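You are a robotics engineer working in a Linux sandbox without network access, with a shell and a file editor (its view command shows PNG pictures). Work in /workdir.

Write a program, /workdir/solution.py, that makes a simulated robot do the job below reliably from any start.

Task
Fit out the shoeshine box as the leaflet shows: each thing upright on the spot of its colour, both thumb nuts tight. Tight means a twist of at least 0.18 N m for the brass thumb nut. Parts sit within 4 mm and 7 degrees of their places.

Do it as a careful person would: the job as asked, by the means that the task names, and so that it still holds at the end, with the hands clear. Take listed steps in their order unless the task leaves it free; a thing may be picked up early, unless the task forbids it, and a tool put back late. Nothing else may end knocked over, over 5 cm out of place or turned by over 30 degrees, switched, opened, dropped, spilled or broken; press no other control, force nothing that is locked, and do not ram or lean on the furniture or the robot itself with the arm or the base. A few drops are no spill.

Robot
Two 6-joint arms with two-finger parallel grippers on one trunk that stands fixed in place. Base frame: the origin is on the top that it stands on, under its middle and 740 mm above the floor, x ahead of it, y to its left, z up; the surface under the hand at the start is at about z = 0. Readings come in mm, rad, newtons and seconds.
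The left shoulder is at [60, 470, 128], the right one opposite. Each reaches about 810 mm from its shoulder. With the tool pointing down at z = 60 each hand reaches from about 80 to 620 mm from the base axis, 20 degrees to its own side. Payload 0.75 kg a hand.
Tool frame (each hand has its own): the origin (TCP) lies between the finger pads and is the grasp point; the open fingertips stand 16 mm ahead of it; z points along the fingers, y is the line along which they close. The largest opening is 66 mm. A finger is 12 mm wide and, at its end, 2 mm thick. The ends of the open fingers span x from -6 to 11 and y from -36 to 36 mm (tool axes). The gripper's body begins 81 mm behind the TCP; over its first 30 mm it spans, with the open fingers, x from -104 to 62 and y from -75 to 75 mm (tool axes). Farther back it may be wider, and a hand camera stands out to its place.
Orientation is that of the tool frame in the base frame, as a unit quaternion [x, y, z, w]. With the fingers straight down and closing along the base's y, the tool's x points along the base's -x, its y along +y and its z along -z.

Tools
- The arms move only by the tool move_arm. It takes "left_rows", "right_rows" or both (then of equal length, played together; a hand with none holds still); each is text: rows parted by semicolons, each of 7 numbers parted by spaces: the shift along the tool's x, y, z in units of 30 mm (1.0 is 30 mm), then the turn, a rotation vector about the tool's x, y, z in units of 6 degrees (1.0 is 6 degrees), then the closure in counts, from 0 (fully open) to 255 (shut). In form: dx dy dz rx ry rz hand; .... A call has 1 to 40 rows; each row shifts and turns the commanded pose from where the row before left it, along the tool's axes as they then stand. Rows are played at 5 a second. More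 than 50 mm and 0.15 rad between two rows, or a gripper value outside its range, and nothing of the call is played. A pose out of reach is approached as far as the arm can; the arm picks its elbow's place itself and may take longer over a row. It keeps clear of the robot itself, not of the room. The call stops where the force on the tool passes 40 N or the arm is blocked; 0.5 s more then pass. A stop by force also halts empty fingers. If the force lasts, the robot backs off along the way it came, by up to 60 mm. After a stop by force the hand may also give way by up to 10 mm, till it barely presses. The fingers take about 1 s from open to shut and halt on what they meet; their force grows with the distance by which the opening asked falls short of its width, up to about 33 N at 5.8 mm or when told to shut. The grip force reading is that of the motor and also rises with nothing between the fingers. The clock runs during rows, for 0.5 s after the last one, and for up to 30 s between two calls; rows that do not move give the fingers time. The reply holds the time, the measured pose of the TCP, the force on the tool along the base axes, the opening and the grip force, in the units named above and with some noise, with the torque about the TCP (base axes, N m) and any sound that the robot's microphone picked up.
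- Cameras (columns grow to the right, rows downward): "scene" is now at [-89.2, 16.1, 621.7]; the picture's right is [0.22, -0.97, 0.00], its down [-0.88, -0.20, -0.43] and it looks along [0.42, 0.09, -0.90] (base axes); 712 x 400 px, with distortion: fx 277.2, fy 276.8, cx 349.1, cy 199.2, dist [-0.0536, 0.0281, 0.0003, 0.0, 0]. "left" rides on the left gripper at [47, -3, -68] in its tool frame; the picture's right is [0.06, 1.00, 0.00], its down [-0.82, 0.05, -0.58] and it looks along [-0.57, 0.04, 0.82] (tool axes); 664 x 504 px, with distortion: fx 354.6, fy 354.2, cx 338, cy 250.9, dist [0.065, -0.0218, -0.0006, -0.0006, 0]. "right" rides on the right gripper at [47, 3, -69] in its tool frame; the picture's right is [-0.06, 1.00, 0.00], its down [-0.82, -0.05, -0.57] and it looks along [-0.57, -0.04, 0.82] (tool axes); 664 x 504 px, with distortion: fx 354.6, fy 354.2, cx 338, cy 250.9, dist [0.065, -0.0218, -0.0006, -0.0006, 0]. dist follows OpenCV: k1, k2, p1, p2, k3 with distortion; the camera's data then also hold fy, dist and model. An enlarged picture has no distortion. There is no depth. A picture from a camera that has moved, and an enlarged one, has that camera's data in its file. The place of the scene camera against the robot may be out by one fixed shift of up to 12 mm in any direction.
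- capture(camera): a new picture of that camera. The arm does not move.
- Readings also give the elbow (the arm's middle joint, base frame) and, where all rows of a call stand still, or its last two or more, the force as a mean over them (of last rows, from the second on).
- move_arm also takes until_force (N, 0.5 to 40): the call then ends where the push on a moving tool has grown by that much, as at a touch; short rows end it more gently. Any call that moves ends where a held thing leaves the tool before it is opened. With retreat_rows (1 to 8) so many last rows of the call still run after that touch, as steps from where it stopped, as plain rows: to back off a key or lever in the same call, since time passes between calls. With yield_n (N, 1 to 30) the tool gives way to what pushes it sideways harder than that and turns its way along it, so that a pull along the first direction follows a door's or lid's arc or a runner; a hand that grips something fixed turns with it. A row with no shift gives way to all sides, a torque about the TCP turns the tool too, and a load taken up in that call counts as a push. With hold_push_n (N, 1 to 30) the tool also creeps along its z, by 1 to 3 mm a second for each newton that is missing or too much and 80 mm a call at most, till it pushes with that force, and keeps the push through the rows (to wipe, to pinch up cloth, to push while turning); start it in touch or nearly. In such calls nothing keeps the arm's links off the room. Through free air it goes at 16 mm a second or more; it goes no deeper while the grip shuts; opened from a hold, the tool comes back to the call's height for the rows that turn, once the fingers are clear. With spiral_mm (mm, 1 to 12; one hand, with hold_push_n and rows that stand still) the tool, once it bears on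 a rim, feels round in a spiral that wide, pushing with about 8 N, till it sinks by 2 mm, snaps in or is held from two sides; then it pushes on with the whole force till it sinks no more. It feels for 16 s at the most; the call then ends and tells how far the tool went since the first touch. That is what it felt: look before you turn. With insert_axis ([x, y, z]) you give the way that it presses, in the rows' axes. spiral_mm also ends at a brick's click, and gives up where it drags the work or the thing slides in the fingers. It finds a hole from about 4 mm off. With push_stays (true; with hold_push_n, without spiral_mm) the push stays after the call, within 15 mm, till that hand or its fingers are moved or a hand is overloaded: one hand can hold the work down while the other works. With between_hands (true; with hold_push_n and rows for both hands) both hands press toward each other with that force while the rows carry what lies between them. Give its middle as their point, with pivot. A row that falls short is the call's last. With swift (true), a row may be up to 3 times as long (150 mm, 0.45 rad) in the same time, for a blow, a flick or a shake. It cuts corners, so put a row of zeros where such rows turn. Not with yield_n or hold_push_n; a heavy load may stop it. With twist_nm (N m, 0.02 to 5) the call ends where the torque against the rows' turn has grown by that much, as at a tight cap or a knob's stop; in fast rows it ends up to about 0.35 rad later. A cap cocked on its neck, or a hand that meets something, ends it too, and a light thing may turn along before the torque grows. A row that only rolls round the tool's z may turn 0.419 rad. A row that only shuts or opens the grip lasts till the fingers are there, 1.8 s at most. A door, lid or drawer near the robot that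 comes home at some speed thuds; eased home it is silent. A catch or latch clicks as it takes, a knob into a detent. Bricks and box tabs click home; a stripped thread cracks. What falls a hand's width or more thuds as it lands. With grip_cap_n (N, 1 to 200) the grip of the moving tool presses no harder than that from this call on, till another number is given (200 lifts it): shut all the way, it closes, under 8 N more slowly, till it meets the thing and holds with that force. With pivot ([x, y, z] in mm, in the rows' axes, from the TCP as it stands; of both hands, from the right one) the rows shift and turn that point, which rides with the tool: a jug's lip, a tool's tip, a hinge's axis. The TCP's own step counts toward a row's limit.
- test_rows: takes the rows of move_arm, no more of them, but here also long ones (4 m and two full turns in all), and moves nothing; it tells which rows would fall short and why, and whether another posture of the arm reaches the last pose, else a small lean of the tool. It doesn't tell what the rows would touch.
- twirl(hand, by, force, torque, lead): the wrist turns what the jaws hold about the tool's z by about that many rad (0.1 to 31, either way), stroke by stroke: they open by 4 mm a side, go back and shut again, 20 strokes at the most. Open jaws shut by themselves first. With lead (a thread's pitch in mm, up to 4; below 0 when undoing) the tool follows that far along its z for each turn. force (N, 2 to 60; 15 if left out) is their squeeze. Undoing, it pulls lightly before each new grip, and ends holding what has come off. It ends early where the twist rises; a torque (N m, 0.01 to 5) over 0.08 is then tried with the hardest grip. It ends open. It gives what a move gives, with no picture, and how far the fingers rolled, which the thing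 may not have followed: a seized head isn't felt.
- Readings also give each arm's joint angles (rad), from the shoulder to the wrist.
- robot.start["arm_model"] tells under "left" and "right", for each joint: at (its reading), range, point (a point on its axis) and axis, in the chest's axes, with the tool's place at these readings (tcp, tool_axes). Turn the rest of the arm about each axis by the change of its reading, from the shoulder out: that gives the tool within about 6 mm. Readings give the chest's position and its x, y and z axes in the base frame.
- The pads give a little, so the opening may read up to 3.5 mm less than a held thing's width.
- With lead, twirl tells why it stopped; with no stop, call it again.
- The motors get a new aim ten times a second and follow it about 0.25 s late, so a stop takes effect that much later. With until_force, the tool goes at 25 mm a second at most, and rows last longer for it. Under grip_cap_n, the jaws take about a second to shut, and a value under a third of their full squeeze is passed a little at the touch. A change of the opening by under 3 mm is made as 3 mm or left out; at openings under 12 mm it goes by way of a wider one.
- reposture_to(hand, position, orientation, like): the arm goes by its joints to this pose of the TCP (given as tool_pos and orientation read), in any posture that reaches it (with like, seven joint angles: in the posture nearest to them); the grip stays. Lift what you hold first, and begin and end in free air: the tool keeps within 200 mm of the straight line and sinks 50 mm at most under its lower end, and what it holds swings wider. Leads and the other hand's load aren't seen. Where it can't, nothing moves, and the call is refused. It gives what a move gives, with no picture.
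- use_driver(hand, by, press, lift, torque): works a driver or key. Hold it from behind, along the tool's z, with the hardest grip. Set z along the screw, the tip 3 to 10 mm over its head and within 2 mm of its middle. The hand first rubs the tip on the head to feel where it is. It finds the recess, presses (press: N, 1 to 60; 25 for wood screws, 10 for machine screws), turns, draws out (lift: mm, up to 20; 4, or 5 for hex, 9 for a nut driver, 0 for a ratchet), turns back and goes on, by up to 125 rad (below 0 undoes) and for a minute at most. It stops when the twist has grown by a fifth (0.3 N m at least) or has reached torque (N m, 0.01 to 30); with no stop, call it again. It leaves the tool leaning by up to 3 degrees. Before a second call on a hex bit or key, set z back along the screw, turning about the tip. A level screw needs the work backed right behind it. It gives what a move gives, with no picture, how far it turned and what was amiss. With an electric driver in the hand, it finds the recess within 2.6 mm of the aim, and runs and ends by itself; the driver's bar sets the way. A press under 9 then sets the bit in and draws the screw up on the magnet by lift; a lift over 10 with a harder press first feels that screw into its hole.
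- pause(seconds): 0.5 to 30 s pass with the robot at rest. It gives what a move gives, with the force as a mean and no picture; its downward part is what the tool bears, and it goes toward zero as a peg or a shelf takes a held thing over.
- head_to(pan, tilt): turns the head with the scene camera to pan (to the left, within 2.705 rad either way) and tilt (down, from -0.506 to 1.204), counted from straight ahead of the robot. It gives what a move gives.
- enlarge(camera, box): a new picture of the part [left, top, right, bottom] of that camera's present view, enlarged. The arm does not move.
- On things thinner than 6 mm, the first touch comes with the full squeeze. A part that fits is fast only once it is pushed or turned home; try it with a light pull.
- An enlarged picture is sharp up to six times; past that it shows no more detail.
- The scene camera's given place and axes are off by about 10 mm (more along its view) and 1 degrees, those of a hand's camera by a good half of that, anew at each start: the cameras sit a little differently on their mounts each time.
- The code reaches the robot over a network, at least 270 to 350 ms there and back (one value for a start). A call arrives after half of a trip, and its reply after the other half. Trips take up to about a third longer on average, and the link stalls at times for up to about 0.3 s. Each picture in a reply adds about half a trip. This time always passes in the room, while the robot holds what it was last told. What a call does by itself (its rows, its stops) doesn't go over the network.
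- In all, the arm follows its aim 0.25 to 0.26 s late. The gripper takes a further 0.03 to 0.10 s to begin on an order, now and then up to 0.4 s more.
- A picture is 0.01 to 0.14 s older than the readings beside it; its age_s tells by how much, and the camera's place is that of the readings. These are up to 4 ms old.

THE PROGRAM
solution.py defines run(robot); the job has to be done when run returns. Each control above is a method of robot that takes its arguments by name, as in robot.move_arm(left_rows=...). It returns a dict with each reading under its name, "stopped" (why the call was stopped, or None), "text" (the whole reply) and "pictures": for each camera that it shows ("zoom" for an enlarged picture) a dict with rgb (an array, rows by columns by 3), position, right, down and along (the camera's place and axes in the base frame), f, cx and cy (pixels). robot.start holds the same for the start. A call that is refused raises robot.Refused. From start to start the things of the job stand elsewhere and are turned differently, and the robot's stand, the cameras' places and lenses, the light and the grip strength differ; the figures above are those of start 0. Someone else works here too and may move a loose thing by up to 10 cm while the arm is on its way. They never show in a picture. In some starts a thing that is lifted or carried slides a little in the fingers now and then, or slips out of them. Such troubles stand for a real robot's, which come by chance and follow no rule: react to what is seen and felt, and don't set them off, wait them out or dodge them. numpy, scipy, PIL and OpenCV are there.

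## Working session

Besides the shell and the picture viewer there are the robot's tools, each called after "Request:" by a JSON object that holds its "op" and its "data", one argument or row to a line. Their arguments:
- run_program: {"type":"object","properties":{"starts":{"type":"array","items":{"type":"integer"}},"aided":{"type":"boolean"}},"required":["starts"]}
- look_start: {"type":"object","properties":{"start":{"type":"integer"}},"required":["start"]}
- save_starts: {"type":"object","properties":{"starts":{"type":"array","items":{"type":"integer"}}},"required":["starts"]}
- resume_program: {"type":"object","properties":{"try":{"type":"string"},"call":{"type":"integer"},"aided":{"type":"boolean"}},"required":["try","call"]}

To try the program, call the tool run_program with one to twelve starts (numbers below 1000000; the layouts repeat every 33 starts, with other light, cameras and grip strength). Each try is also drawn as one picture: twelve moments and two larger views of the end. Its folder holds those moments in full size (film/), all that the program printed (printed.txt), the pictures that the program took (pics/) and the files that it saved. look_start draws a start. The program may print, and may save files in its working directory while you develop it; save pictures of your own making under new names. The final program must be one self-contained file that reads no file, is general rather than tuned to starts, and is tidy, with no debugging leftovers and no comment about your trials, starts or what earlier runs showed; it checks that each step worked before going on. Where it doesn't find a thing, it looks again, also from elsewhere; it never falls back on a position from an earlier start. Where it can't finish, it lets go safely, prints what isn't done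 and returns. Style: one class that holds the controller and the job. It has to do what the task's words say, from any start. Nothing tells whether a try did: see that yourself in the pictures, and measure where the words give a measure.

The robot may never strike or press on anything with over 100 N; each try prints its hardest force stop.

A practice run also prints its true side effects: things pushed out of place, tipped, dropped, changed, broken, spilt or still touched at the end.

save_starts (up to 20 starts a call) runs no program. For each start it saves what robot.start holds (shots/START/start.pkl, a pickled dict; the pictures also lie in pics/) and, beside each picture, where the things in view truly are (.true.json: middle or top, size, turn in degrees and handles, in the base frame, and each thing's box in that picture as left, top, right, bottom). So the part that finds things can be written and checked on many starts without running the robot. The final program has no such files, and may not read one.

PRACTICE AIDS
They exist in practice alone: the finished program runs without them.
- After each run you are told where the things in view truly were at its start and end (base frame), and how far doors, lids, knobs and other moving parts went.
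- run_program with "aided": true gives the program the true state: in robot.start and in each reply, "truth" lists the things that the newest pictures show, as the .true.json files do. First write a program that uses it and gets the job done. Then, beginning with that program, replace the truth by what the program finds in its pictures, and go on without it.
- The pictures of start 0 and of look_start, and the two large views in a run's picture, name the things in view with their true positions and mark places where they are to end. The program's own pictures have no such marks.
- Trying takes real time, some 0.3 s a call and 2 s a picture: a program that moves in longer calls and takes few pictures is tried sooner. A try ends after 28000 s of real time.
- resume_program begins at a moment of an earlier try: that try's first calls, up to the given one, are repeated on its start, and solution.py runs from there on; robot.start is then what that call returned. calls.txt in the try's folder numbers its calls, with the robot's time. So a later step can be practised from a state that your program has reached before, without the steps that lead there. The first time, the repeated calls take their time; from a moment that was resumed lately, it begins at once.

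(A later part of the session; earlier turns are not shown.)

Request:
{"op": "run_program", "data": {
  "starts": [114,108,109,113,116,117,118,119,120,121,122,123],
  "aided": true
}}

```text
start 114: the program ran to its end; ended at 2086 s after 842 calls; force stops 0; side effects: none; picture: runs/045_start114/film.png
truly, at the start (base frame, mm): shoeshine box middle [333.0, 47.0, 74.0], turned 178.0 degrees; long divider middle [259.0, 290.0, 34.0], turned -67.0 degrees; short divider middle [194.0, 263.0, 34.0], turned -67.0 degrees; short divider middle [227.0, 276.0, 34.0], turned -67.0 degrees; blue cleaner bottle middle [518.0, -377.0, 48.0], turned -62.0 degrees; white whitener bottle middle [432.0, -320.0, 48.0], turned -79.0 degrees; yellow dauber brush middle [421.0, -162.0, 39.0], turned -161.0 degrees; black cream jar middle [278.0, -296.0, 28.0], turned 141.0 degrees; red cream jar middle [216.0, -463.0, 28.0], turned 110.0 degrees; green cream jar middle [405.0, -432.0, 28.0], turned 81.0 degrees; bridge bar middle [120.0, -116.0, 12.0], turned 90.0 degrees; green footrest middle [418.0, 300.0, 11.0], turned -119.0 degrees; brass thumb nut middle [372.0, -237.0, 8.0], turned 105.0 degrees; brass thumb nut middle [237.0, -90.0, 8.0], turned 31.0 degrees; leaflet middle [622.0, -13.0, 133.0], turned -92.0 degrees; wooden divider holder middle [227.0, 276.0, 13.0], turned -67.0 degrees
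truly, at the end (base frame, mm): shoeshine box middle [307.0, 66.0, 74.0], turned -165.0 degrees; long divider middle [307.0, 66.0, 33.0], turned 15.0 degrees; short divider middle [345.0, 76.0, 33.0], turned -75.0 degrees; short divider middle [270.0, 56.0, 33.0], turned -75.0 degrees; blue cleaner bottle middle [391.0, 52.0, 59.0], turned 27.0 degrees; white whitener bottle middle [316.0, 33.0, 59.0], turned -36.0 degrees; yellow dauber brush middle [239.0, 11.0, 50.0], turned -42.0 degrees; black cream jar middle [376.0, 119.0, 39.0], turned -85.0 degrees; red cream jar middle [298.0, 99.0, 39.0], turned 19.0 degrees; green cream jar middle [221.0, 80.0, 39.0], turned 155.0 degrees; bridge bar middle [307.0, 66.0, 133.0], turned -166.0 degrees; green footrest middle [307.0, 66.0, 145.0], turned -165.0 degrees; brass thumb nut middle [429.0, 98.0, 142.0], turned 80.0 degrees; brass thumb nut middle [185.0, 34.0, 142.0], turned -140.0 degrees; wooden divider holder middle [223.0, 276.0, 13.0], turned -66.0 degrees
Setback: the left arm stopped on its way: out of reach
The box is fitted out.

start 108: the program ran to its end; ended at 2001 s after 855 calls; force stops 0; side effects: none; picture: runs/045_start108/film.png
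truly, at the start (base frame, mm): shoeshine box middle [404.0, 3.0, 74.0], turned 88.0 degrees; long divider middle [278.0, 313.0, 34.0], turned -89.0 degrees; short divider middle [209.0, 312.0, 34.0], turned -89.0 degrees; short divider middle [244.0, 312.0, 34.0], turned -89.0 degrees; blue cleaner bottle middle [41.0, -148.0, 48.0], turned -124.0 degrees; white whitener bottle middle [323.0, -214.0, 48.0], turned 30.0 degrees; yellow dauber brush middle [222.0, -239.0, 39.0], turned 180.0 degrees; black cream jar middle [77.0, -244.0, 28.0], turned 22.0 degrees; red cream jar middle [261.0, -28.0, 28.0], turned 31.0 degrees; green cream jar middle [253.0, -458.0, 28.0], turned -68.0 degrees; bridge bar middle [157.0, 37.0, 12.0], turned 105.0 degrees; green footrest middle [416.0, 363.0, 11.0], turned 170.0 degrees; brass thumb nut middle [492.0, -423.0, 8.0], turned -32.0 degrees; brass thumb nut middle [370.0, -383.0, 8.0], turned -86.0 degrees; wooden divider holder middle [244.0, 312.0, 13.0], turned -89.0 degrees
truly, at the end (base frame, mm): shoeshine box middle [400.0, 3.0, 74.0], turned 87.0 degrees; long divider middle [401.0, 2.0, 33.0], turned -93.0 degrees; short divider middle [403.0, 41.0, 33.0], turned -3.0 degrees; short divider middle [398.0, -37.0, 33.0], turned -3.0 degrees; blue cleaner bottle middle [362.0, -74.0, 59.0], turned -96.0 degrees; white whitener bottle middle [366.0, 7.0, 59.0], turned 42.0 degrees; yellow dauber brush middle [370.0, 81.0, 50.0], turned 148.0 degrees; black cream jar middle [431.0, -78.0, 39.0], turned 21.0 degrees; red cream jar middle [436.0, 1.0, 39.0], turned 44.0 degrees; green cream jar middle [440.0, 79.0, 39.0], turned 50.0 degrees; bridge bar middle [401.0, 2.0, 133.0], turned -93.0 degrees; green footrest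 middle [401.0, 3.0, 145.0], turned 87.0 degrees; brass thumb nut middle [407.0, 128.0, 142.0], turned 49.0 degrees; brass thumb nut middle [394.0, -123.0, 142.0], turned -64.0 degrees; wooden divider holder middle [229.0, 315.0, 13.0], turned -89.0 degrees
The box is fitted out.

start 109: the program ran to its end; ended at 1751 s after 709 calls; force stops 0; side effects: none; picture: runs/045_start109/film.png
truly, at the start (base frame, mm): shoeshine box middle [337.0, -67.0, 74.0], turned -89.0 degrees; long divider middle [221.0, 264.0, 34.0], turned -85.0 degrees; short divider middle [151.0, 258.0, 34.0], turned -85.0 degrees; short divider middle [186.0, 261.0, 34.0], turned -85.0 degrees; blue cleaner bottle middle [316.0, -408.0, 48.0], turned -170.0 degrees; white whitener bottle middle [184.0, -264.0, 48.0], turned 138.0 degrees; yellow dauber brush middle [319.0, -252.0, 39.0], turned 134.0 degrees; black cream jar middle [472.0, -186.0, 28.0], turned 86.0 degrees; red cream jar middle [458.0, -96.0, 28.0], turned 174.0 degrees; green cream jar middle [463.0, -380.0, 28.0], turned -161.0 degrees; bridge bar middle [185.0, -26.0, 12.0], turned -81.0 degrees; green footrest middle [355.0, 268.0, 11.0], turned -67.0 degrees; brass thumb nut middle [238.0, -378.0, 8.0], turned 8.0 degrees; brass thumb nut middle [388.0, -297.0, 8.0], turned -108.0 degrees; wooden divider holder middle [186.0, 261.0, 13.0], turned -85.0 degrees; leaflet middle [624.0, -64.0, 133.0], turned -93.0 degrees
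truly, at the end (base frame, mm): shoeshine box middle [336.0, -66.0, 74.0], turned -89.0 degrees; long divider middle [336.0, -66.0, 33.0], turned -89.0 degrees; short divider middle [337.0, -105.0, 33.0], turned -179.0 degrees; short divider middle [336.0, -27.0, 33.0], turned 1.0 degrees; blue cleaner bottle middle [369.0, 13.0, 59.0], turned -109.0 degrees; white whitener bottle middle [371.0, -66.0, 59.0], turned 95.0 degrees; yellow dauber brush middle [373.0, -144.0, 50.0], turned 152.0 degrees; black cream jar middle [300.0, 11.0, 39.0], turned 102.0 degrees; red cream jar middle [301.0, -66.0, 39.0], turned 160.0 degrees; green cream jar middle [302.0, -146.0, 39.0], turned -85.0 degrees; bridge bar middle [336.0, -66.0, 133.0], turned -89.0 degrees; green footrest middle [336.0, -66.0, 145.0], turned -88.0 degrees; brass thumb nut middle [339.0, -192.0, 142.0], turned 4.0 degrees; brass thumb nut middle [333.0, 60.0, 142.0], turned -85.0 degrees; wooden divider holder middle [177.0, 262.0, 13.0], turned -84.0 degrees
Setback: the black jar is not where it was
The box is fitted out.

start 113: the program ran to its end; ended at 2159 s after 927 calls; force stops 0; side effects: none; picture: runs/045_start113/film.png
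truly, at the start (base frame, mm): shoeshine box middle [325.0, -41.0, 74.0], turned -91.0 degrees; long divider middle [373.0, 230.0, 34.0], turned -85.0 degrees; short divider middle [303.0, 223.0, 34.0], turned -85.0 degrees; short divider middle [338.0, 226.0, 34.0], turned -85.0 degrees; blue cleaner bottle middle [428.0, -263.0, 48.0], turned -124.0 degrees; white whitener bottle middle [344.0, -318.0, 48.0], turned -86.0 degrees; yellow dauber brush middle [541.0, -367.0, 39.0], turned 124.0 degrees; black cream jar middle [148.0, -319.0, 28.0], turned -175.0 degrees; red cream jar middle [328.0, -406.0, 28.0], turned -36.0 degrees; green cream jar middle [280.0, -248.0, 28.0], turned -18.0 degrees; bridge bar middle [214.0, -30.0, 12.0], turned -90.0 degrees; green footrest middle [488.0, 289.0, 11.0], turned -57.0 degrees; brass thumb nut middle [179.0, -453.0, 8.0], turned 38.0 degrees; brass thumb nut middle [152.0, -29.0, 8.0], turned -83.0 degrees; wooden divider holder middle [338.0, 226.0, 13.0], turned -85.0 degrees
truly, at the end (base frame, mm): shoeshine box middle [324.0, -38.0, 74.0], turned -89.0 degrees; long divider middle [324.0, -37.0, 33.0], turned -89.0 degrees; short divider middle [324.0, 1.0, 33.0], turned 1.0 degrees; short divider middle [325.0, -77.0, 33.0], turned 1.0 degrees; blue cleaner bottle middle [358.0, 42.0, 59.0], turned -94.0 degrees; white whitener bottle middle [358.0, -37.0, 59.0], turned -56.0 degrees; yellow dauber brush middle [359.0, -117.0, 50.0], turned 155.0 degrees; black cream jar middle [289.0, 40.0, 39.0], turned 144.0 degrees; red cream jar middle [291.0, -38.0, 39.0], turned -5.0 degrees; green cream jar middle [291.0, -119.0, 39.0], turned -78.0 degrees; bridge bar middle [325.0, -38.0, 133.0], turned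 -89.0 degrees; green footrest middle [325.0, -38.0, 145.0], turned -89.0 degrees; brass thumb nut middle [325.0, -164.0, 142.0], turned 88.0 degrees; brass thumb nut middle [323.0, 88.0, 142.0], turned -57.0 degrees; wooden divider holder middle [325.0, 229.0, 13.0], turned -84.0 degrees
Setback: the short divider 1 has turned in the fingers
Setback: the long divider sticks in the box
The box is fitted out.

start 116: the program ran to its end; ended at 1978 s after 810 calls; force stops 0; side effects: none; picture: runs/045_start116/film.png
truly, at the start (base frame, mm): shoeshine box middle [403.0, 83.0, 74.0], turned -97.0 degrees; long divider middle [307.0, 353.0, 34.0], turned -110.0 degrees; short divider middle [241.0, 377.0, 34.0], turned -110.0 degrees; short divider middle [274.0, 365.0, 34.0], turned -110.0 degrees; blue cleaner bottle middle [469.0, -357.0, 48.0], turned -153.0 degrees; white whitener bottle middle [220.0, -150.0, 48.0], turned 121.0 degrees; yellow dauber brush middle [258.0, -214.0, 39.0], turned 6.0 degrees; black cream jar middle [303.0, -136.0, 28.0], turned 0.0 degrees; red cream jar middle [429.0, -140.0, 28.0], turned 1.0 degrees; green cream jar middle [135.0, -352.0, 28.0], turned -153.0 degrees; bridge bar middle [172.0, 95.0, 12.0], turned -95.0 degrees; green footrest middle [433.0, 335.0, 11.0], turned 105.0 degrees; brass thumb nut middle [470.0, -255.0, 8.0], turned 2.0 degrees; brass thumb nut middle [130.0, -128.0, 8.0], turned -50.0 degrees; leaflet middle [617.0, 70.0, 133.0], turned -90.0 degrees; wooden divider holder middle [274.0, 365.0, 13.0], turned -110.0 degrees
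truly, at the end (base frame, mm): shoeshine box middle [397.0, 79.0, 74.0], turned -99.0 degrees; long divider middle [397.0, 79.0, 33.0], turned -99.0 degrees; short divider middle [403.0, 118.0, 33.0], turned -10.0 degrees; short divider middle [391.0, 40.0, 33.0], turned -9.0 degrees; blue cleaner bottle middle [445.0, 151.0, 59.0], turned -87.0 degrees; white whitener bottle middle [431.0, 74.0, 59.0], turned 142.0 degrees; yellow dauber brush middle [417.0, -4.0, 50.0], turned -34.0 degrees; black cream jar middle [376.0, 162.0, 39.0], turned 51.0 degrees; red cream jar middle [363.0, 86.0, 39.0], turned 7.0 degrees; green cream jar middle [348.0, 7.0, 39.0], turned -42.0 degrees; bridge bar middle [396.0, 80.0, 133.0], turned -99.0 degrees; green footrest middle [396.0, 79.0, 145.0], turned -99.0 degrees; brass thumb nut middle [376.0, -45.0, 142.0], turned 8.0 degrees; brass thumb nut middle [418.0, 203.0, 142.0], turned -29.0 degrees; wooden divider holder middle [258.0, 370.0, 13.0], turned -110.0 degrees
The box is fitted out.

start 117: the program ran to its end; ended at 1872 s after 779 calls; force stops 0; side effects: none; picture: runs/045_start117/film.png
truly, at the start (base frame, mm): shoeshine box middle [320.0, -60.0, 74.0], turned -95.0 degrees; long divider middle [272.0, 300.0, 34.0], turned -87.0 degrees; short divider middle [202.0, 296.0, 34.0], turned -87.0 degrees; short divider middle [237.0, 298.0, 34.0], turned -87.0 degrees; blue cleaner bottle middle [396.0, -473.0, 48.0], turned 44.0 degrees; white whitener bottle middle [331.0, -272.0, 48.0], turned -91.0 degrees; yellow dauber brush middle [289.0, -342.0, 39.0], turned -70.0 degrees; black cream jar middle [224.0, -311.0, 28.0], turned -102.0 degrees; red cream jar middle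 [10.0, -265.0, 28.0], turned 93.0 degrees; green cream jar middle [319.0, -446.0, 28.0], turned -104.0 degrees; bridge bar middle [111.0, -23.0, 12.0], turned -86.0 degrees; green footrest middle [394.0, 245.0, 11.0], turned -127.0 degrees; brass thumb nut middle [521.0, -333.0, 8.0], turned 37.0 degrees; brass thumb nut middle [459.0, -51.0, 8.0], turned 41.0 degrees; wooden divider holder middle [237.0, 298.0, 13.0], turned -87.0 degrees; leaflet middle [627.0, -30.0, 133.0], turned -92.0 degrees
truly, at the end (base frame, mm): shoeshine box middle [317.0, -58.0, 74.0], turned -95.0 degrees; long divider middle [318.0, -58.0, 33.0], turned 85.0 degrees; short divider middle [321.0, -19.0, 33.0], turned -5.0 degrees; short divider middle [315.0, -97.0, 33.0], turned 175.0 degrees; blue cleaner bottle middle [358.0, 17.0, 59.0], turned 114.0 degrees; white whitener bottle middle [352.0, -61.0, 59.0], turned -96.0 degrees; yellow dauber brush middle [345.0, -140.0, 50.0], turned -44.0 degrees; black cream jar middle [288.0, 25.0, 39.0], turned -123.0 degrees; red cream jar middle [283.0, -55.0, 39.0], turned 29.0 degrees; green cream jar middle [275.0, -133.0, 39.0], turned 41.0 degrees; bridge bar middle [317.0, -58.0, 133.0], turned -95.0 degrees; green footrest middle [317.0, -58.0, 145.0], turned -95.0 degrees; brass thumb nut middle [328.0, 67.0, 142.0], turned 58.0 degrees; brass thumb nut middle [306.0, -184.0, 142.0], turned 168.0 degrees; wooden divider holder middle [230.0, 299.0, 13.0], turned -87.0 degrees
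The box is fitted out.

start 118: the program ran to its end; ended at 1884 s after 784 calls; force stops 0; side effects: none; picture: runs/045_start118/film.png
truly, at the start (base frame, mm): shoeshine box middle [334.0, 92.0, 74.0], turned -89.0 degrees; long divider middle [276.0, 410.0, 34.0], turned -88.0 degrees; short divider middle [206.0, 408.0, 34.0], turned -88.0 degrees; short divider middle [241.0, 409.0, 34.0], turned -88.0 degrees; blue cleaner bottle middle [495.0, -303.0, 48.0], turned 164.0 degrees; white whitener bottle middle [130.0, -20.0, 48.0], turned -30.0 degrees; yellow dauber brush middle [446.0, -83.0, 39.0], turned 169.0 degrees; black cream jar middle [491.0, -163.0, 28.0], turned -89.0 degrees; red cream jar middle [252.0, -413.0, 28.0], turned -25.0 degrees; green cream jar middle [162.0, -240.0, 28.0], turned 120.0 degrees; bridge bar middle [209.0, 124.0, 12.0], turned 84.0 degrees; green footrest middle [404.0, 461.0, 11.0], turned -156.0 degrees; brass thumb nut middle [407.0, -229.0, 8.0], turned -98.0 degrees; brass thumb nut middle [105.0, -164.0, 8.0], turned 54.0 degrees; leaflet middle [614.0, 94.0, 133.0], turned -86.0 degrees; wooden divider holder middle [241.0, 409.0, 13.0], turned -88.0 degrees
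truly, at the end (base frame, mm): shoeshine box middle [331.0, 89.0, 74.0], turned -91.0 degrees; long divider middle [331.0, 89.0, 33.0], turned -91.0 degrees; short divider middle [331.0, 129.0, 33.0], turned 179.0 degrees; short divider middle [330.0, 50.0, 33.0], turned -1.0 degrees; blue cleaner bottle middle [367.0, 168.0, 59.0], turned -122.0 degrees; white whitener bottle middle [366.0, 90.0, 59.0], turned -46.0 degrees; yellow dauber brush middle [366.0, 9.0, 50.0], turned -117.0 degrees; black cream jar middle [296.0, 169.0, 39.0], turned 30.0 degrees; red cream jar middle [296.0, 90.0, 39.0], turned 168.0 degrees; green cream jar middle [296.0, 11.0, 39.0], turned -152.0 degrees; bridge bar middle [331.0, 88.0, 133.0], turned -91.0 degrees; green footrest middle [331.0, 89.0, 145.0], turned -91.0 degrees; brass thumb nut middle [332.0, 215.0, 142.0], turned -119.0 degrees; brass thumb nut middle [329.0, -37.0, 142.0], turned 109.0 degrees; wooden divider holder middle [227.0, 410.0, 13.0], turned -88.0 degrees
The box is fitted out.

start 119: the program ran to its end; ended at 1819 s after 784 calls; force stops 0; side effects: none; picture: runs/045_start119/film.png
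truly, at the start (base frame, mm): shoeshine box middle [395.0, -43.0, 74.0], turned -98.0 degrees; long divider middle [363.0, 307.0, 34.0], turned -80.0 degrees; short divider middle [294.0, 294.0, 34.0], turned -80.0 degrees; short divider middle [329.0, 301.0, 34.0], turned -80.0 degrees; blue cleaner bottle middle [412.0, -245.0, 48.0], turned -50.0 degrees; white whitener bottle middle [249.0, -83.0, 48.0], turned 164.0 degrees; yellow dauber brush middle [419.0, -356.0, 39.0], turned -30.0 degrees; black cream jar middle [375.0, -464.0, 28.0], turned -58.0 degrees; red cream jar middle [233.0, -250.0, 28.0], turned 142.0 degrees; green cream jar middle [220.0, -423.0, 28.0], turned 27.0 degrees; bridge bar middle [130.0, -120.0, 12.0], turned 78.0 degrees; green footrest middle [186.0, 353.0, 11.0], turned -74.0 degrees; brass thumb nut middle [244.0, 100.0, 8.0], turned -108.0 degrees; brass thumb nut middle [311.0, -367.0, 8.0], turned 179.0 degrees; wooden divider holder middle [329.0, 301.0, 13.0], turned -80.0 degrees; leaflet middle [625.0, -33.0, 133.0], turned -91.0 degrees
truly, at the end (base frame, mm): shoeshine box middle [391.0, -37.0, 74.0], turned -97.0 degrees; long divider middle [391.0, -38.0, 33.0], turned -97.0 degrees; short divider middle [396.0, 1.0, 33.0], turned -7.0 degrees; short divider middle [386.0, -76.0, 33.0], turned -8.0 degrees; blue cleaner bottle middle [436.0, 37.0, 59.0], turned -102.0 degrees; white whitener bottle middle [426.0, -43.0, 59.0], turned 171.0 degrees; yellow dauber brush middle [415.0, -121.0, 50.0], turned 37.0 degrees; black cream jar middle [367.0, 45.0, 39.0], turned 9.0 degrees; red cream jar middle [355.0, -33.0, 39.0], turned 151.0 degrees; green cream jar middle [346.0, -111.0, 39.0], turned 154.0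 degrees; bridge bar middle [391.0, -37.0, 133.0], turned 83.0 degrees; green footrest middle [391.0, -37.0, 145.0], turned -97.0 degrees; brass thumb nut middle [407.0, 88.0, 142.0], turned 109.0 degrees; brass thumb nut middle [374.0, -162.0, 142.0], turned 174.0 degrees; wooden divider holder middle [313.0, 301.0, 13.0], turned -79.0 degrees
Setback: the footrest has turned in the fingers
The box is fitted out.

start 120: the program ran to its end; ended at 1927 s after 814 calls; force stops 0; side effects: none; picture: runs/045_start120/film.png
truly, at the start (base frame, mm): shoeshine box middle [323.0, 42.0, 74.0], turned -90.0 degrees; long divider middle [252.0, 341.0, 34.0], turned -100.0 degrees; short divider middle [183.0, 352.0, 34.0], turned -100.0 degrees; short divider middle [217.0, 346.0, 34.0], turned -100.0 degrees; blue cleaner bottle middle [481.0, -284.0, 48.0], turned 153.0 degrees; white whitener bottle middle [364.0, -334.0, 48.0], turned 134.0 degrees; yellow dauber brush middle [398.0, -144.0, 39.0], turned -45.0 degrees; black cream jar middle [215.0, -356.0, 28.0], turned 101.0 degrees; red cream jar middle [114.0, -96.0, 28.0], turned -167.0 degrees; green cream jar middle [299.0, -171.0, 28.0], turned -65.0 degrees; bridge bar middle [197.0, -44.0, 12.0], turned -93.0 degrees; green footrest middle [408.0, 255.0, 11.0], turned 177.0 degrees; brass thumb nut middle [194.0, -294.0, 8.0], turned 5.0 degrees; brass thumb nut middle [487.0, -350.0, 8.0], turned 132.0 degrees; leaflet middle [626.0, 36.0, 133.0], turned -88.0 degrees; wooden divider holder middle [217.0, 346.0, 13.0], turned -100.0 degrees
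truly, at the end (base frame, mm): shoeshine box middle [319.0, 41.0, 74.0], turned -91.0 degrees; long divider middle [319.0, 41.0, 33.0], turned -91.0 degrees; short divider middle [320.0, 80.0, 33.0], turned 179.0 degrees; short divider middle [319.0, 2.0, 33.0], turned -1.0 degrees; blue cleaner bottle middle [355.0, 119.0, 59.0], turned 136.0 degrees; white whitener bottle middle [355.0, 40.0, 59.0], turned 178.0 degrees; yellow dauber brush middle [354.0, -39.0, 50.0], turned 44.0 degrees; black cream jar middle [284.0, 121.0, 39.0], turned -142.0 degrees; red cream jar middle [285.0, 41.0, 39.0], turned -153.0 degrees; green cream jar middle [283.0, -36.0, 39.0], turned 115.0 degrees; bridge bar middle [320.0, 41.0, 133.0], turned -91.0 degrees; green footrest middle [320.0, 40.0, 145.0], turned -91.0 degrees; brass thumb nut middle [317.0, -85.0, 142.0], turned -14.0 degrees; brass thumb nut middle [321.0, 167.0, 142.0], turned 138.0 degrees; wooden divider holder middle [212.0, 348.0, 13.0], turned -99.0 degrees
The box is fitted out.

start 121: the program ran to its end; ended at 1971 s after 802 calls; force stops 0; side effects: none; picture: runs/045_start121/film.png
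truly, at the start (base frame, mm): shoeshine box middle [345.0, -10.0, 74.0], turned -83.0 degrees; long divider middle [286.0, 304.0, 34.0], turned -75.0 degrees; short divider middle [219.0, 286.0, 34.0], turned -75.0 degrees; short divider middle [252.0, 295.0, 34.0], turned -75.0 degrees; blue cleaner bottle middle [342.0, -393.0, 48.0], turned 164.0 degrees; white whitener bottle middle [490.0, -369.0, 48.0], turned -148.0 degrees; yellow dauber brush middle [364.0, -233.0, 39.0], turned -78.0 degrees; black cream jar middle [253.0, -322.0, 28.0], turned 41.0 degrees; red cream jar middle [126.0, -84.0, 28.0], turned -117.0 degrees; green cream jar middle [139.0, -310.0, 28.0], turned 22.0 degrees; bridge bar middle [201.0, -97.0, 12.0], turned -88.0 degrees; green footrest middle [445.0, 287.0, 11.0], turned -102.0 degrees; brass thumb nut middle [480.0, -128.0, 8.0], turned -102.0 degrees; brass thumb nut middle [404.0, -429.0, 8.0], turned 57.0 degrees; leaflet middle [616.0, 27.0, 133.0], turned -92.0 degrees; wooden divider holder middle [252.0, 295.0, 13.0], turned -75.0 degrees
truly, at the end (base frame, mm): shoeshine box middle [344.0, -10.0, 74.0], turned -84.0 degrees; long divider middle [344.0, -10.0, 33.0], turned -84.0 degrees; short divider middle [349.0, -49.0, 33.0], turned 6.0 degrees; short divider middle [340.0, 28.0, 33.0], turned 6.0 degrees; blue cleaner bottle middle [372.0, 73.0, 59.0], turned -55.0 degrees; white whitener bottle middle [378.0, -7.0, 59.0], turned -111.0 degrees; yellow dauber brush middle [388.0, -84.0, 50.0], turned -25.0 degrees; black cream jar middle [301.0, 65.0, 39.0], turned 62.0 degrees; red cream jar middle [310.0, -15.0, 39.0], turned 145.0 degrees; green cream jar middle [318.0, -93.0, 39.0], turned 87.0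 degrees; bridge bar middle [344.0, -11.0, 133.0], turned -84.0 degrees; green footrest middle [344.0, -11.0, 145.0], turned -83.0 degrees; brass thumb nut middle [358.0, -135.0, 142.0], turned 144.0 degrees; brass thumb nut middle [330.0, 115.0, 142.0], turned 84.0 degrees; wooden divider holder middle [242.0, 296.0, 13.0], turned -74.0 degrees
Setback: the short divider 1 sticks in the box
Setback: the short divider 2 has turned in the fingers
Setback: the right arm stopped on its way: stopped in row 7 (right hand): the held thing left the tool; the commanded pose is now the measured one
The box is fitted out.

start 122: the program ran to its end; ended at 1972 s after 836 calls; force stops 0; side effects: none; picture: runs/045_start122/film.png
truly, at the start (base frame, mm): shoeshine box middle [337.0, -44.0, 74.0], turned -89.0 degrees; long divider middle [315.0, 263.0, 34.0], turned -81.0 degrees; short divider middle [246.0, 252.0, 34.0], turned -81.0 degrees; short divider middle [281.0, 257.0, 34.0], turned -81.0 degrees; blue cleaner bottle middle [342.0, -295.0, 48.0], turned -56.0 degrees; white whitener bottle middle [472.0, 41.0, 48.0], turned 151.0 degrees; yellow dauber brush middle [29.0, -171.0, 39.0], turned -35.0 degrees; black cream jar middle [129.0, -132.0, 28.0], turned 168.0 degrees; red cream jar middle [556.0, -391.0, 28.0], turned -16.0 degrees; green cream jar middle [198.0, -219.0, 28.0], turned -86.0 degrees; bridge bar middle [118.0, 223.0, 12.0], turned -126.0 degrees; green footrest middle [437.0, 243.0, 11.0], turned -87.0 degrees; brass thumb nut middle [413.0, -241.0, 8.0], turned -86.0 degrees; brass thumb nut middle [194.0, -424.0, 8.0], turned 141.0 degrees; wooden divider holder middle [281.0, 257.0, 13.0], turned -81.0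 degrees; leaflet middle [622.0, -11.0, 133.0], turned -93.0 degrees
truly, at the end (base frame, mm): shoeshine box middle [337.0, -43.0, 74.0], turned -90.0 degrees; long divider middle [337.0, -43.0, 33.0], turned -90.0 degrees; short divider middle [337.0, -4.0, 33.0], turned 0.0 degrees; short divider middle [336.0, -82.0, 33.0], turned 0.0 degrees; blue cleaner bottle middle [372.0, 35.0, 59.0], turned -131.0 degrees; white whitener bottle middle [371.0, -44.0, 59.0], turned 136.0 degrees; yellow dauber brush middle [372.0, -121.0, 50.0], turned -7.0 degrees; black cream jar middle [301.0, 37.0, 39.0], turned 109.0 degrees; red cream jar middle [302.0, -42.0, 39.0], turned 14.0 degrees; green cream jar middle [301.0, -123.0, 39.0], turned -176.0 degrees; bridge bar middle [337.0, -44.0, 133.0], turned 90.0 degrees; green footrest middle [337.0, -43.0, 145.0], turned -90.0 degrees; brass thumb nut middle [337.0, 83.0, 142.0], turned -98.0 degrees; brass thumb nut middle [336.0, -169.0, 142.0], turned 166.0 degrees; wooden divider holder middle [269.0, 259.0, 13.0], turned -79.0 degrees
Setback: the short divider 1 has turned in the fingers
The box is fitted out.

start 123: the program ran to its end; ended at 1843 s after 779 calls; force stops 0; side effects: none; picture: runs/045_start123/film.png
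truly, at the start (base frame, mm): shoeshine box middle [318.0, 30.0, 74.0], turned -91.0 degrees; long divider middle [322.0, 335.0, 34.0], turned -87.0 degrees; short divider middle [252.0, 331.0, 34.0], turned -87.0 degrees; short divider middle [287.0, 333.0, 34.0], turned -87.0 degrees; blue cleaner bottle middle [385.0, -312.0, 48.0], turned 34.0 degrees; white whitener bottle middle [269.0, -350.0, 48.0], turned -175.0 degrees; yellow dauber brush middle [205.0, -313.0, 39.0], turned 58.0 degrees; black cream jar middle [135.0, -142.0, 28.0], turned 90.0 degrees; red cream jar middle [457.0, -31.0, 28.0], turned 42.0 degrees; green cream jar middle [262.0, -182.0, 28.0], turned 1.0 degrees; bridge bar middle [136.0, 70.0, 12.0], turned -110.0 degrees; green footrest middle [442.0, 297.0, 11.0], turned -117.0 degrees; brass thumb nut middle [544.0, -200.0, 8.0], turned -140.0 degrees; brass thumb nut middle [424.0, -202.0, 8.0], turned -125.0 degrees; leaflet middle [624.0, 87.0, 133.0], turned -91.0 degrees; wooden divider holder middle [287.0, 333.0, 13.0], turned -87.0 degrees
truly, at the end (base frame, mm): shoeshine box middle [328.0, 33.0, 74.0], turned -84.0 degrees; long divider middle [329.0, 33.0, 33.0], turned -84.0 degrees; short divider middle [332.0, -6.0, 33.0], turned 6.0 degrees; short divider middle [325.0, 72.0, 33.0], turned 6.0 degrees; blue cleaner bottle middle [356.0, 116.0, 59.0], turned -50.0 degrees; white whitener bottle middle [364.0, 37.0, 59.0], turned -139.0 degrees; yellow dauber brush middle [372.0, -43.0, 50.0], turned 48.0 degrees; black cream jar middle [286.0, 107.0, 39.0], turned -173.0 degrees; red cream jar middle [293.0, 31.0, 39.0], turned 62.0 degrees; green cream jar middle [300.0, -49.0, 39.0], turned 67.0 degrees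; bridge bar middle [329.0, 32.0, 133.0], turned -84.0 degrees; green footrest middle [329.0, 32.0, 145.0], turned -84.0 degrees; brass thumb nut middle [342.0, -92.0, 142.0], turned 23.0 degrees; brass thumb nut middle [315.0, 158.0, 142.0], turned 153.0 degrees; wooden divider holder middle [274.0, 335.0, 13.0], turned -85.0 degrees
Setback: the nut 2 is not between the fingers
The box is fitted out.
```

```bash
cd /workdir; cp -r src src_045; grep -E "VERDICT|TROUBLE|MISPL|REVOK|ACCEPT|SLID" runs/045_*/log.txt | sed 's/([-0-9. ]*)//g; s/^runs.045_start//; s/.log.txt//' | cut -c1-230
```

```text
108:MISPLACED black jar [1.1 2.3 -0.0 | 0.0 -0.1 30.0]
108:VERDICT t2000 long div 1.7/0, short div 1 1.7/0, short div 2 1.5/0, brush 3.0, white 2.6, blue 1.5, green 1.7, red 1.5, black 1.1, bar 1.4/0, nut 1 0.9, nut 2 0.6, footrest 1.0/0
109:ACCEPTED {'short divider 1'}
109:TROUBLE 366 the black jar is not where it was
109:VERDICT t1750 long div 1.0/0, short div 1 1.0/0, short div 2 1.2/0, brush 1.2, white 1.2, blue 1.3, green 1.1, red 1.2, black 1.7, bar 0.0/0, nut 1 0.8, nut 2 0.8, footrest 0.0/1
113:ACCEPTED {'short divider 2'}
113:TROUBLE 198 the short divider 1 has turned in the fingers
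113:REVOKED {'long divider'}
113:TROUBLE 242 the long divider sticks in the box
113:ACCEPTED {'long divider'}
113:MISPLACED white bottle [1.2 -2.2 0.1 | 0.1 -0.1 119.9]
113:MISPLACED black jar [2.8 -0.6 0.2 | 0.0 0.1 -119.8]
113:VERDICT t2158 long div 1.4/0, short div 1 1.2/0, short div 2 1.0/0, brush 1.8, white 1.5, blue 1.1, green 1.8, red 2.3, black 1.7, bar 1.0/0, nut 1 1.2, nut 2 1.2, footrest 1.0/0
114:SLIDE BOX 41 [334.4 42.2 -0.0 | 0.1 0.0 176.8] -> [310.4 66.2 -0.0 | -0.1 -0.0 -166.0] slack -35 -> 23
114:SLID BOX 61 [310.8 63.4 -0.1 | 0.0 -0.1 -168.8] slack 16
114:TROUBLE 150 the left arm stopped on its way: out of reach
114:VERDICT t2085 long div 1.0/0, short div 1 1.1/0, short div 2 1.2/0, brush 1.5, white 1.3, blue 1.8, green 1.3, red 1.3, black 2.4, bar 0.0/1, nut 1 0.7, nut 2 0.7, footrest 0.0/0
116:VERDICT t1977 long div 1.0/0, short div 1 1.1/1, short div 2 1.1/0, brush 2.5, white 1.2, blue 1.6, green 2.4, red 1.9, black 1.6, bar 1.4/0, nut 1 1.4, nut 2 1.4, footrest 1.0/0
117:ACCEPTED {'short divider 2'}
117:VERDICT t1870 long div 1.4/0, short div 1 1.2/0, short div 2 1.7/0, brush 1.0, white 1.0, blue 1.4, green 1.2, red 1.3, black 1.9, bar 0.0/0, nut 1 0.5, nut 2 0.5, footrest 0.0/0
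118:VERDICT t1883 long div 1.0/0, short div 1 1.6/0, short div 2 1.0/0, brush 1.8, white 1.9, blue 1.2, green 1.7, red 1.1, black 1.8, bar 1.0/0, nut 1 1.2, nut 2 0.2, footrest 0.0/0
119:ACCEPTED {'short divider 2'}
119:TROUBLE 708 the footrest has turned in the fingers
119:VERDICT t1818 long div 1.4/0, short div 1 1.3/0, short div 2 1.1/1, brush 2.0, white 2.0, blue 1.2, green 1.2, red 1.6, black 1.6, bar 0.0/0, nut 1 0.6, nut 2 1.6, footrest 0.0/0
120:MISPLACED black jar [1.4 -2.8 0.1 | 0.1 0.1 -149.9]
120:VERDICT t1926 long div 1.0/0, short div 1 1.0/0, short div 2 1.2/0, brush 1.8, white 1.5, blue 1.1, green 1.7, red 1.5, black 1.8, bar 1.0/0, nut 1 0.2, nut 2 0.2, footrest 1.4/0
121:TROUBLE 151 the short divider 1 sticks in the box
121:ACCEPTED {'short divider 1'}
121:TROUBLE 194 the short divider 2 has turned in the fingers
121:ACCEPTED {'short divider 2'}
121:TROUBLE 373 the right arm stopped on its way: stopped in row 7 (right hand): the held thing left the tool; the commanded pose is now the measured one
121:VERDICT t1970 long div 1.0/0, short div 1 1.4/0, short div 2 1.3/0, brush 1.6, white 1.4, blue 1.9, green 1.4, red 1.9, black 1.0, bar 1.0/0, nut 1 0.9, nut 2 0.9, footrest 1.0/1
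122:ACCEPTED {'short divider 2'}
122:TROUBLE 184 the short divider 1 has turned in the fingers
122:VERDICT t1970 long div 1.0/0, short div 1 1.0/0, short div 2 1.4/0, brush 1.4, white 1.7, blue 1.4, green 1.7, red 1.4, black 1.7, bar 1.0/0, nut 1 0.0, nut 2 1.0, footrest 0.0/0
123:TROUBLE 650 the nut 2 is not between the fingers
123:VERDICT t1842 long div 1.4/0, short div 1 1.0/0, short div 2 1.5/0, brush 1.8, white 1.6, blue 1.9, green 1.8, red 1.9, black 1.7, bar 1.4/0, nut 1 0.9, nut 2 0.4, footrest 1.4/0
```

```bash
cd /workdir; for s in 109 113 117 119 121 122; do echo "--- $s"; grep -E "PLAN|TROUBLE|MISPL|REVOK|ACCEPT|STOPOVER|DONE|PRESENT" runs/045_start$s/log.txt | sed -n '3,16p' | grep -vE "brush|bottle|jar" | cut -c1-125; done
```

```text
--- 109
== 88 t209 PLAN short divider 1 left cost 3.0 direct False grasp [-40.1 0.0 40.0 | 0.0 170.3 0.0]
STOPOVER short divider 1 [333.3 -29.1 11.7 | -0.1 0.0 0.8]
ACCEPTED {'short divider 1'}
== 138 t343 PLAN short divider 2 right cost 4.0 direct True grasp [45.4 -0.0 40.7 | -169.7 0.0 60.0]
DONE short divider 2 [-1.4 -0.3 -0.2 | 0.0 -0.0 180.0]
--- 113
== 86 t199 PLAN short divider 2 left cost 2.4 direct False grasp [-31.1 0.0 40.0 | 0.0 170.3 0.0]
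STOPOVER short divider 2 [321.2 -1.8 11.7 | 0.1 0.0 -1.0]
ACCEPTED {'short divider 2'}
== 132 t315 PLAN short divider 1 left cost 3.4 direct True grasp [-36.4 0.0 40.7 | 0.0 141.0 0.0]
TROUBLE 198 the short divider 1 has turned in the fingers
PRESENT 200
REVOKED {'long divider'}
== 223 t556 PLAN long divider right cost 0.2 direct True grasp [11.4 -0.0 38.8 | -180.0 0.0 0.0]
TROUBLE 242 the long divider sticks in the box
ACCEPTED {'long divider'}
== 252 t613 PLAN short divider 1 left cost 3.4 direct True grasp [-27.4 0.0 40.7 | 0.0 141.0 0.0]
DONE short divider 1 [-0.1 -0.2 -0.2 | -0.1 -0.1 0.1]
--- 117
== 86 t205 PLAN short divider 2 left cost 2.6 direct False grasp [-40.1 0.0 40.0 | 0.0 170.3 0.0]
STOPOVER short divider 2 [318.8 -20.8 11.7 | 0.1 -0.0 -5.4]
ACCEPTED {'short divider 2'}
== 135 t331 PLAN short divider 1 left cost 3.7 direct True grasp [36.4 -0.0 40.7 | -169.7 0.0 60.0]
DONE short divider 1 [-0.6 -0.2 -0.2 | -0.1 0.2 180.0]
--- 119
== 80 t182 PLAN short divider 2 left cost 3.1 direct False grasp [-40.1 0.0 40.0 | 0.0 170.3 0.0]
STOPOVER short divider 2 [397.7 -4.1 11.7 | 0.0 0.0 -8.2]
ACCEPTED {'short divider 2'}
== 127 t299 PLAN short divider 1 left cost 4.8 direct True grasp [-25.6 0.0 41.0 | 0.0 150.8 0.0]
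DONE short divider 1 [-0.8 -0.2 -0.2 | -0.1 -0.0 -0.2]
--- 121
== 82 t207 PLAN short divider 1 left cost 2.6 direct False grasp [-31.1 0.0 40.0 | 0.0 170.3 0.0]
STOPOVER short divider 1 [336.5 26.3 14.1 | -4.4 -0.3 7.5]
== 129 t327 PLAN short divider 1 right cost 1.1 direct True grasp [-23.9 0.0 40.8 | 0.0 160.5 0.0]
TROUBLE 151 the short divider 1 sticks in the box
ACCEPTED {'short divider 1'}
== 157 t396 PLAN short divider 2 left cost 3.0 direct True grasp [-25.6 0.0 41.0 | 0.0 150.8 0.0]
TROUBLE 194 the short divider 2 has turned in the fingers
PRESENT 196
ACCEPTED {'short divider 2'}
--- 122
== 91 t207 PLAN short divider 2 left cost 2.3 direct False grasp [-31.1 0.0 40.0 | 0.0 170.3 0.0]
STOPOVER short divider 2 [331.8 -2.2 11.8 | -0.1 0.1 0.9]
ACCEPTED {'short divider 2'}
== 138 t323 PLAN short divider 1 left cost 3.9 direct True grasp [-36.4 0.0 40.7 | 0.0 141.0 0.0]
TROUBLE 184 the short divider 1 has turned in the fingers
PRESENT 186
== 211 t512 PLAN short divider 1 left cost 3.9 direct True grasp [-27.4 0.0 40.7 | 0.0 141.0 0.0]
DONE short divider 1 [-0.2 0.3 -0.3 | -0.1 -0.1 0.2]
```

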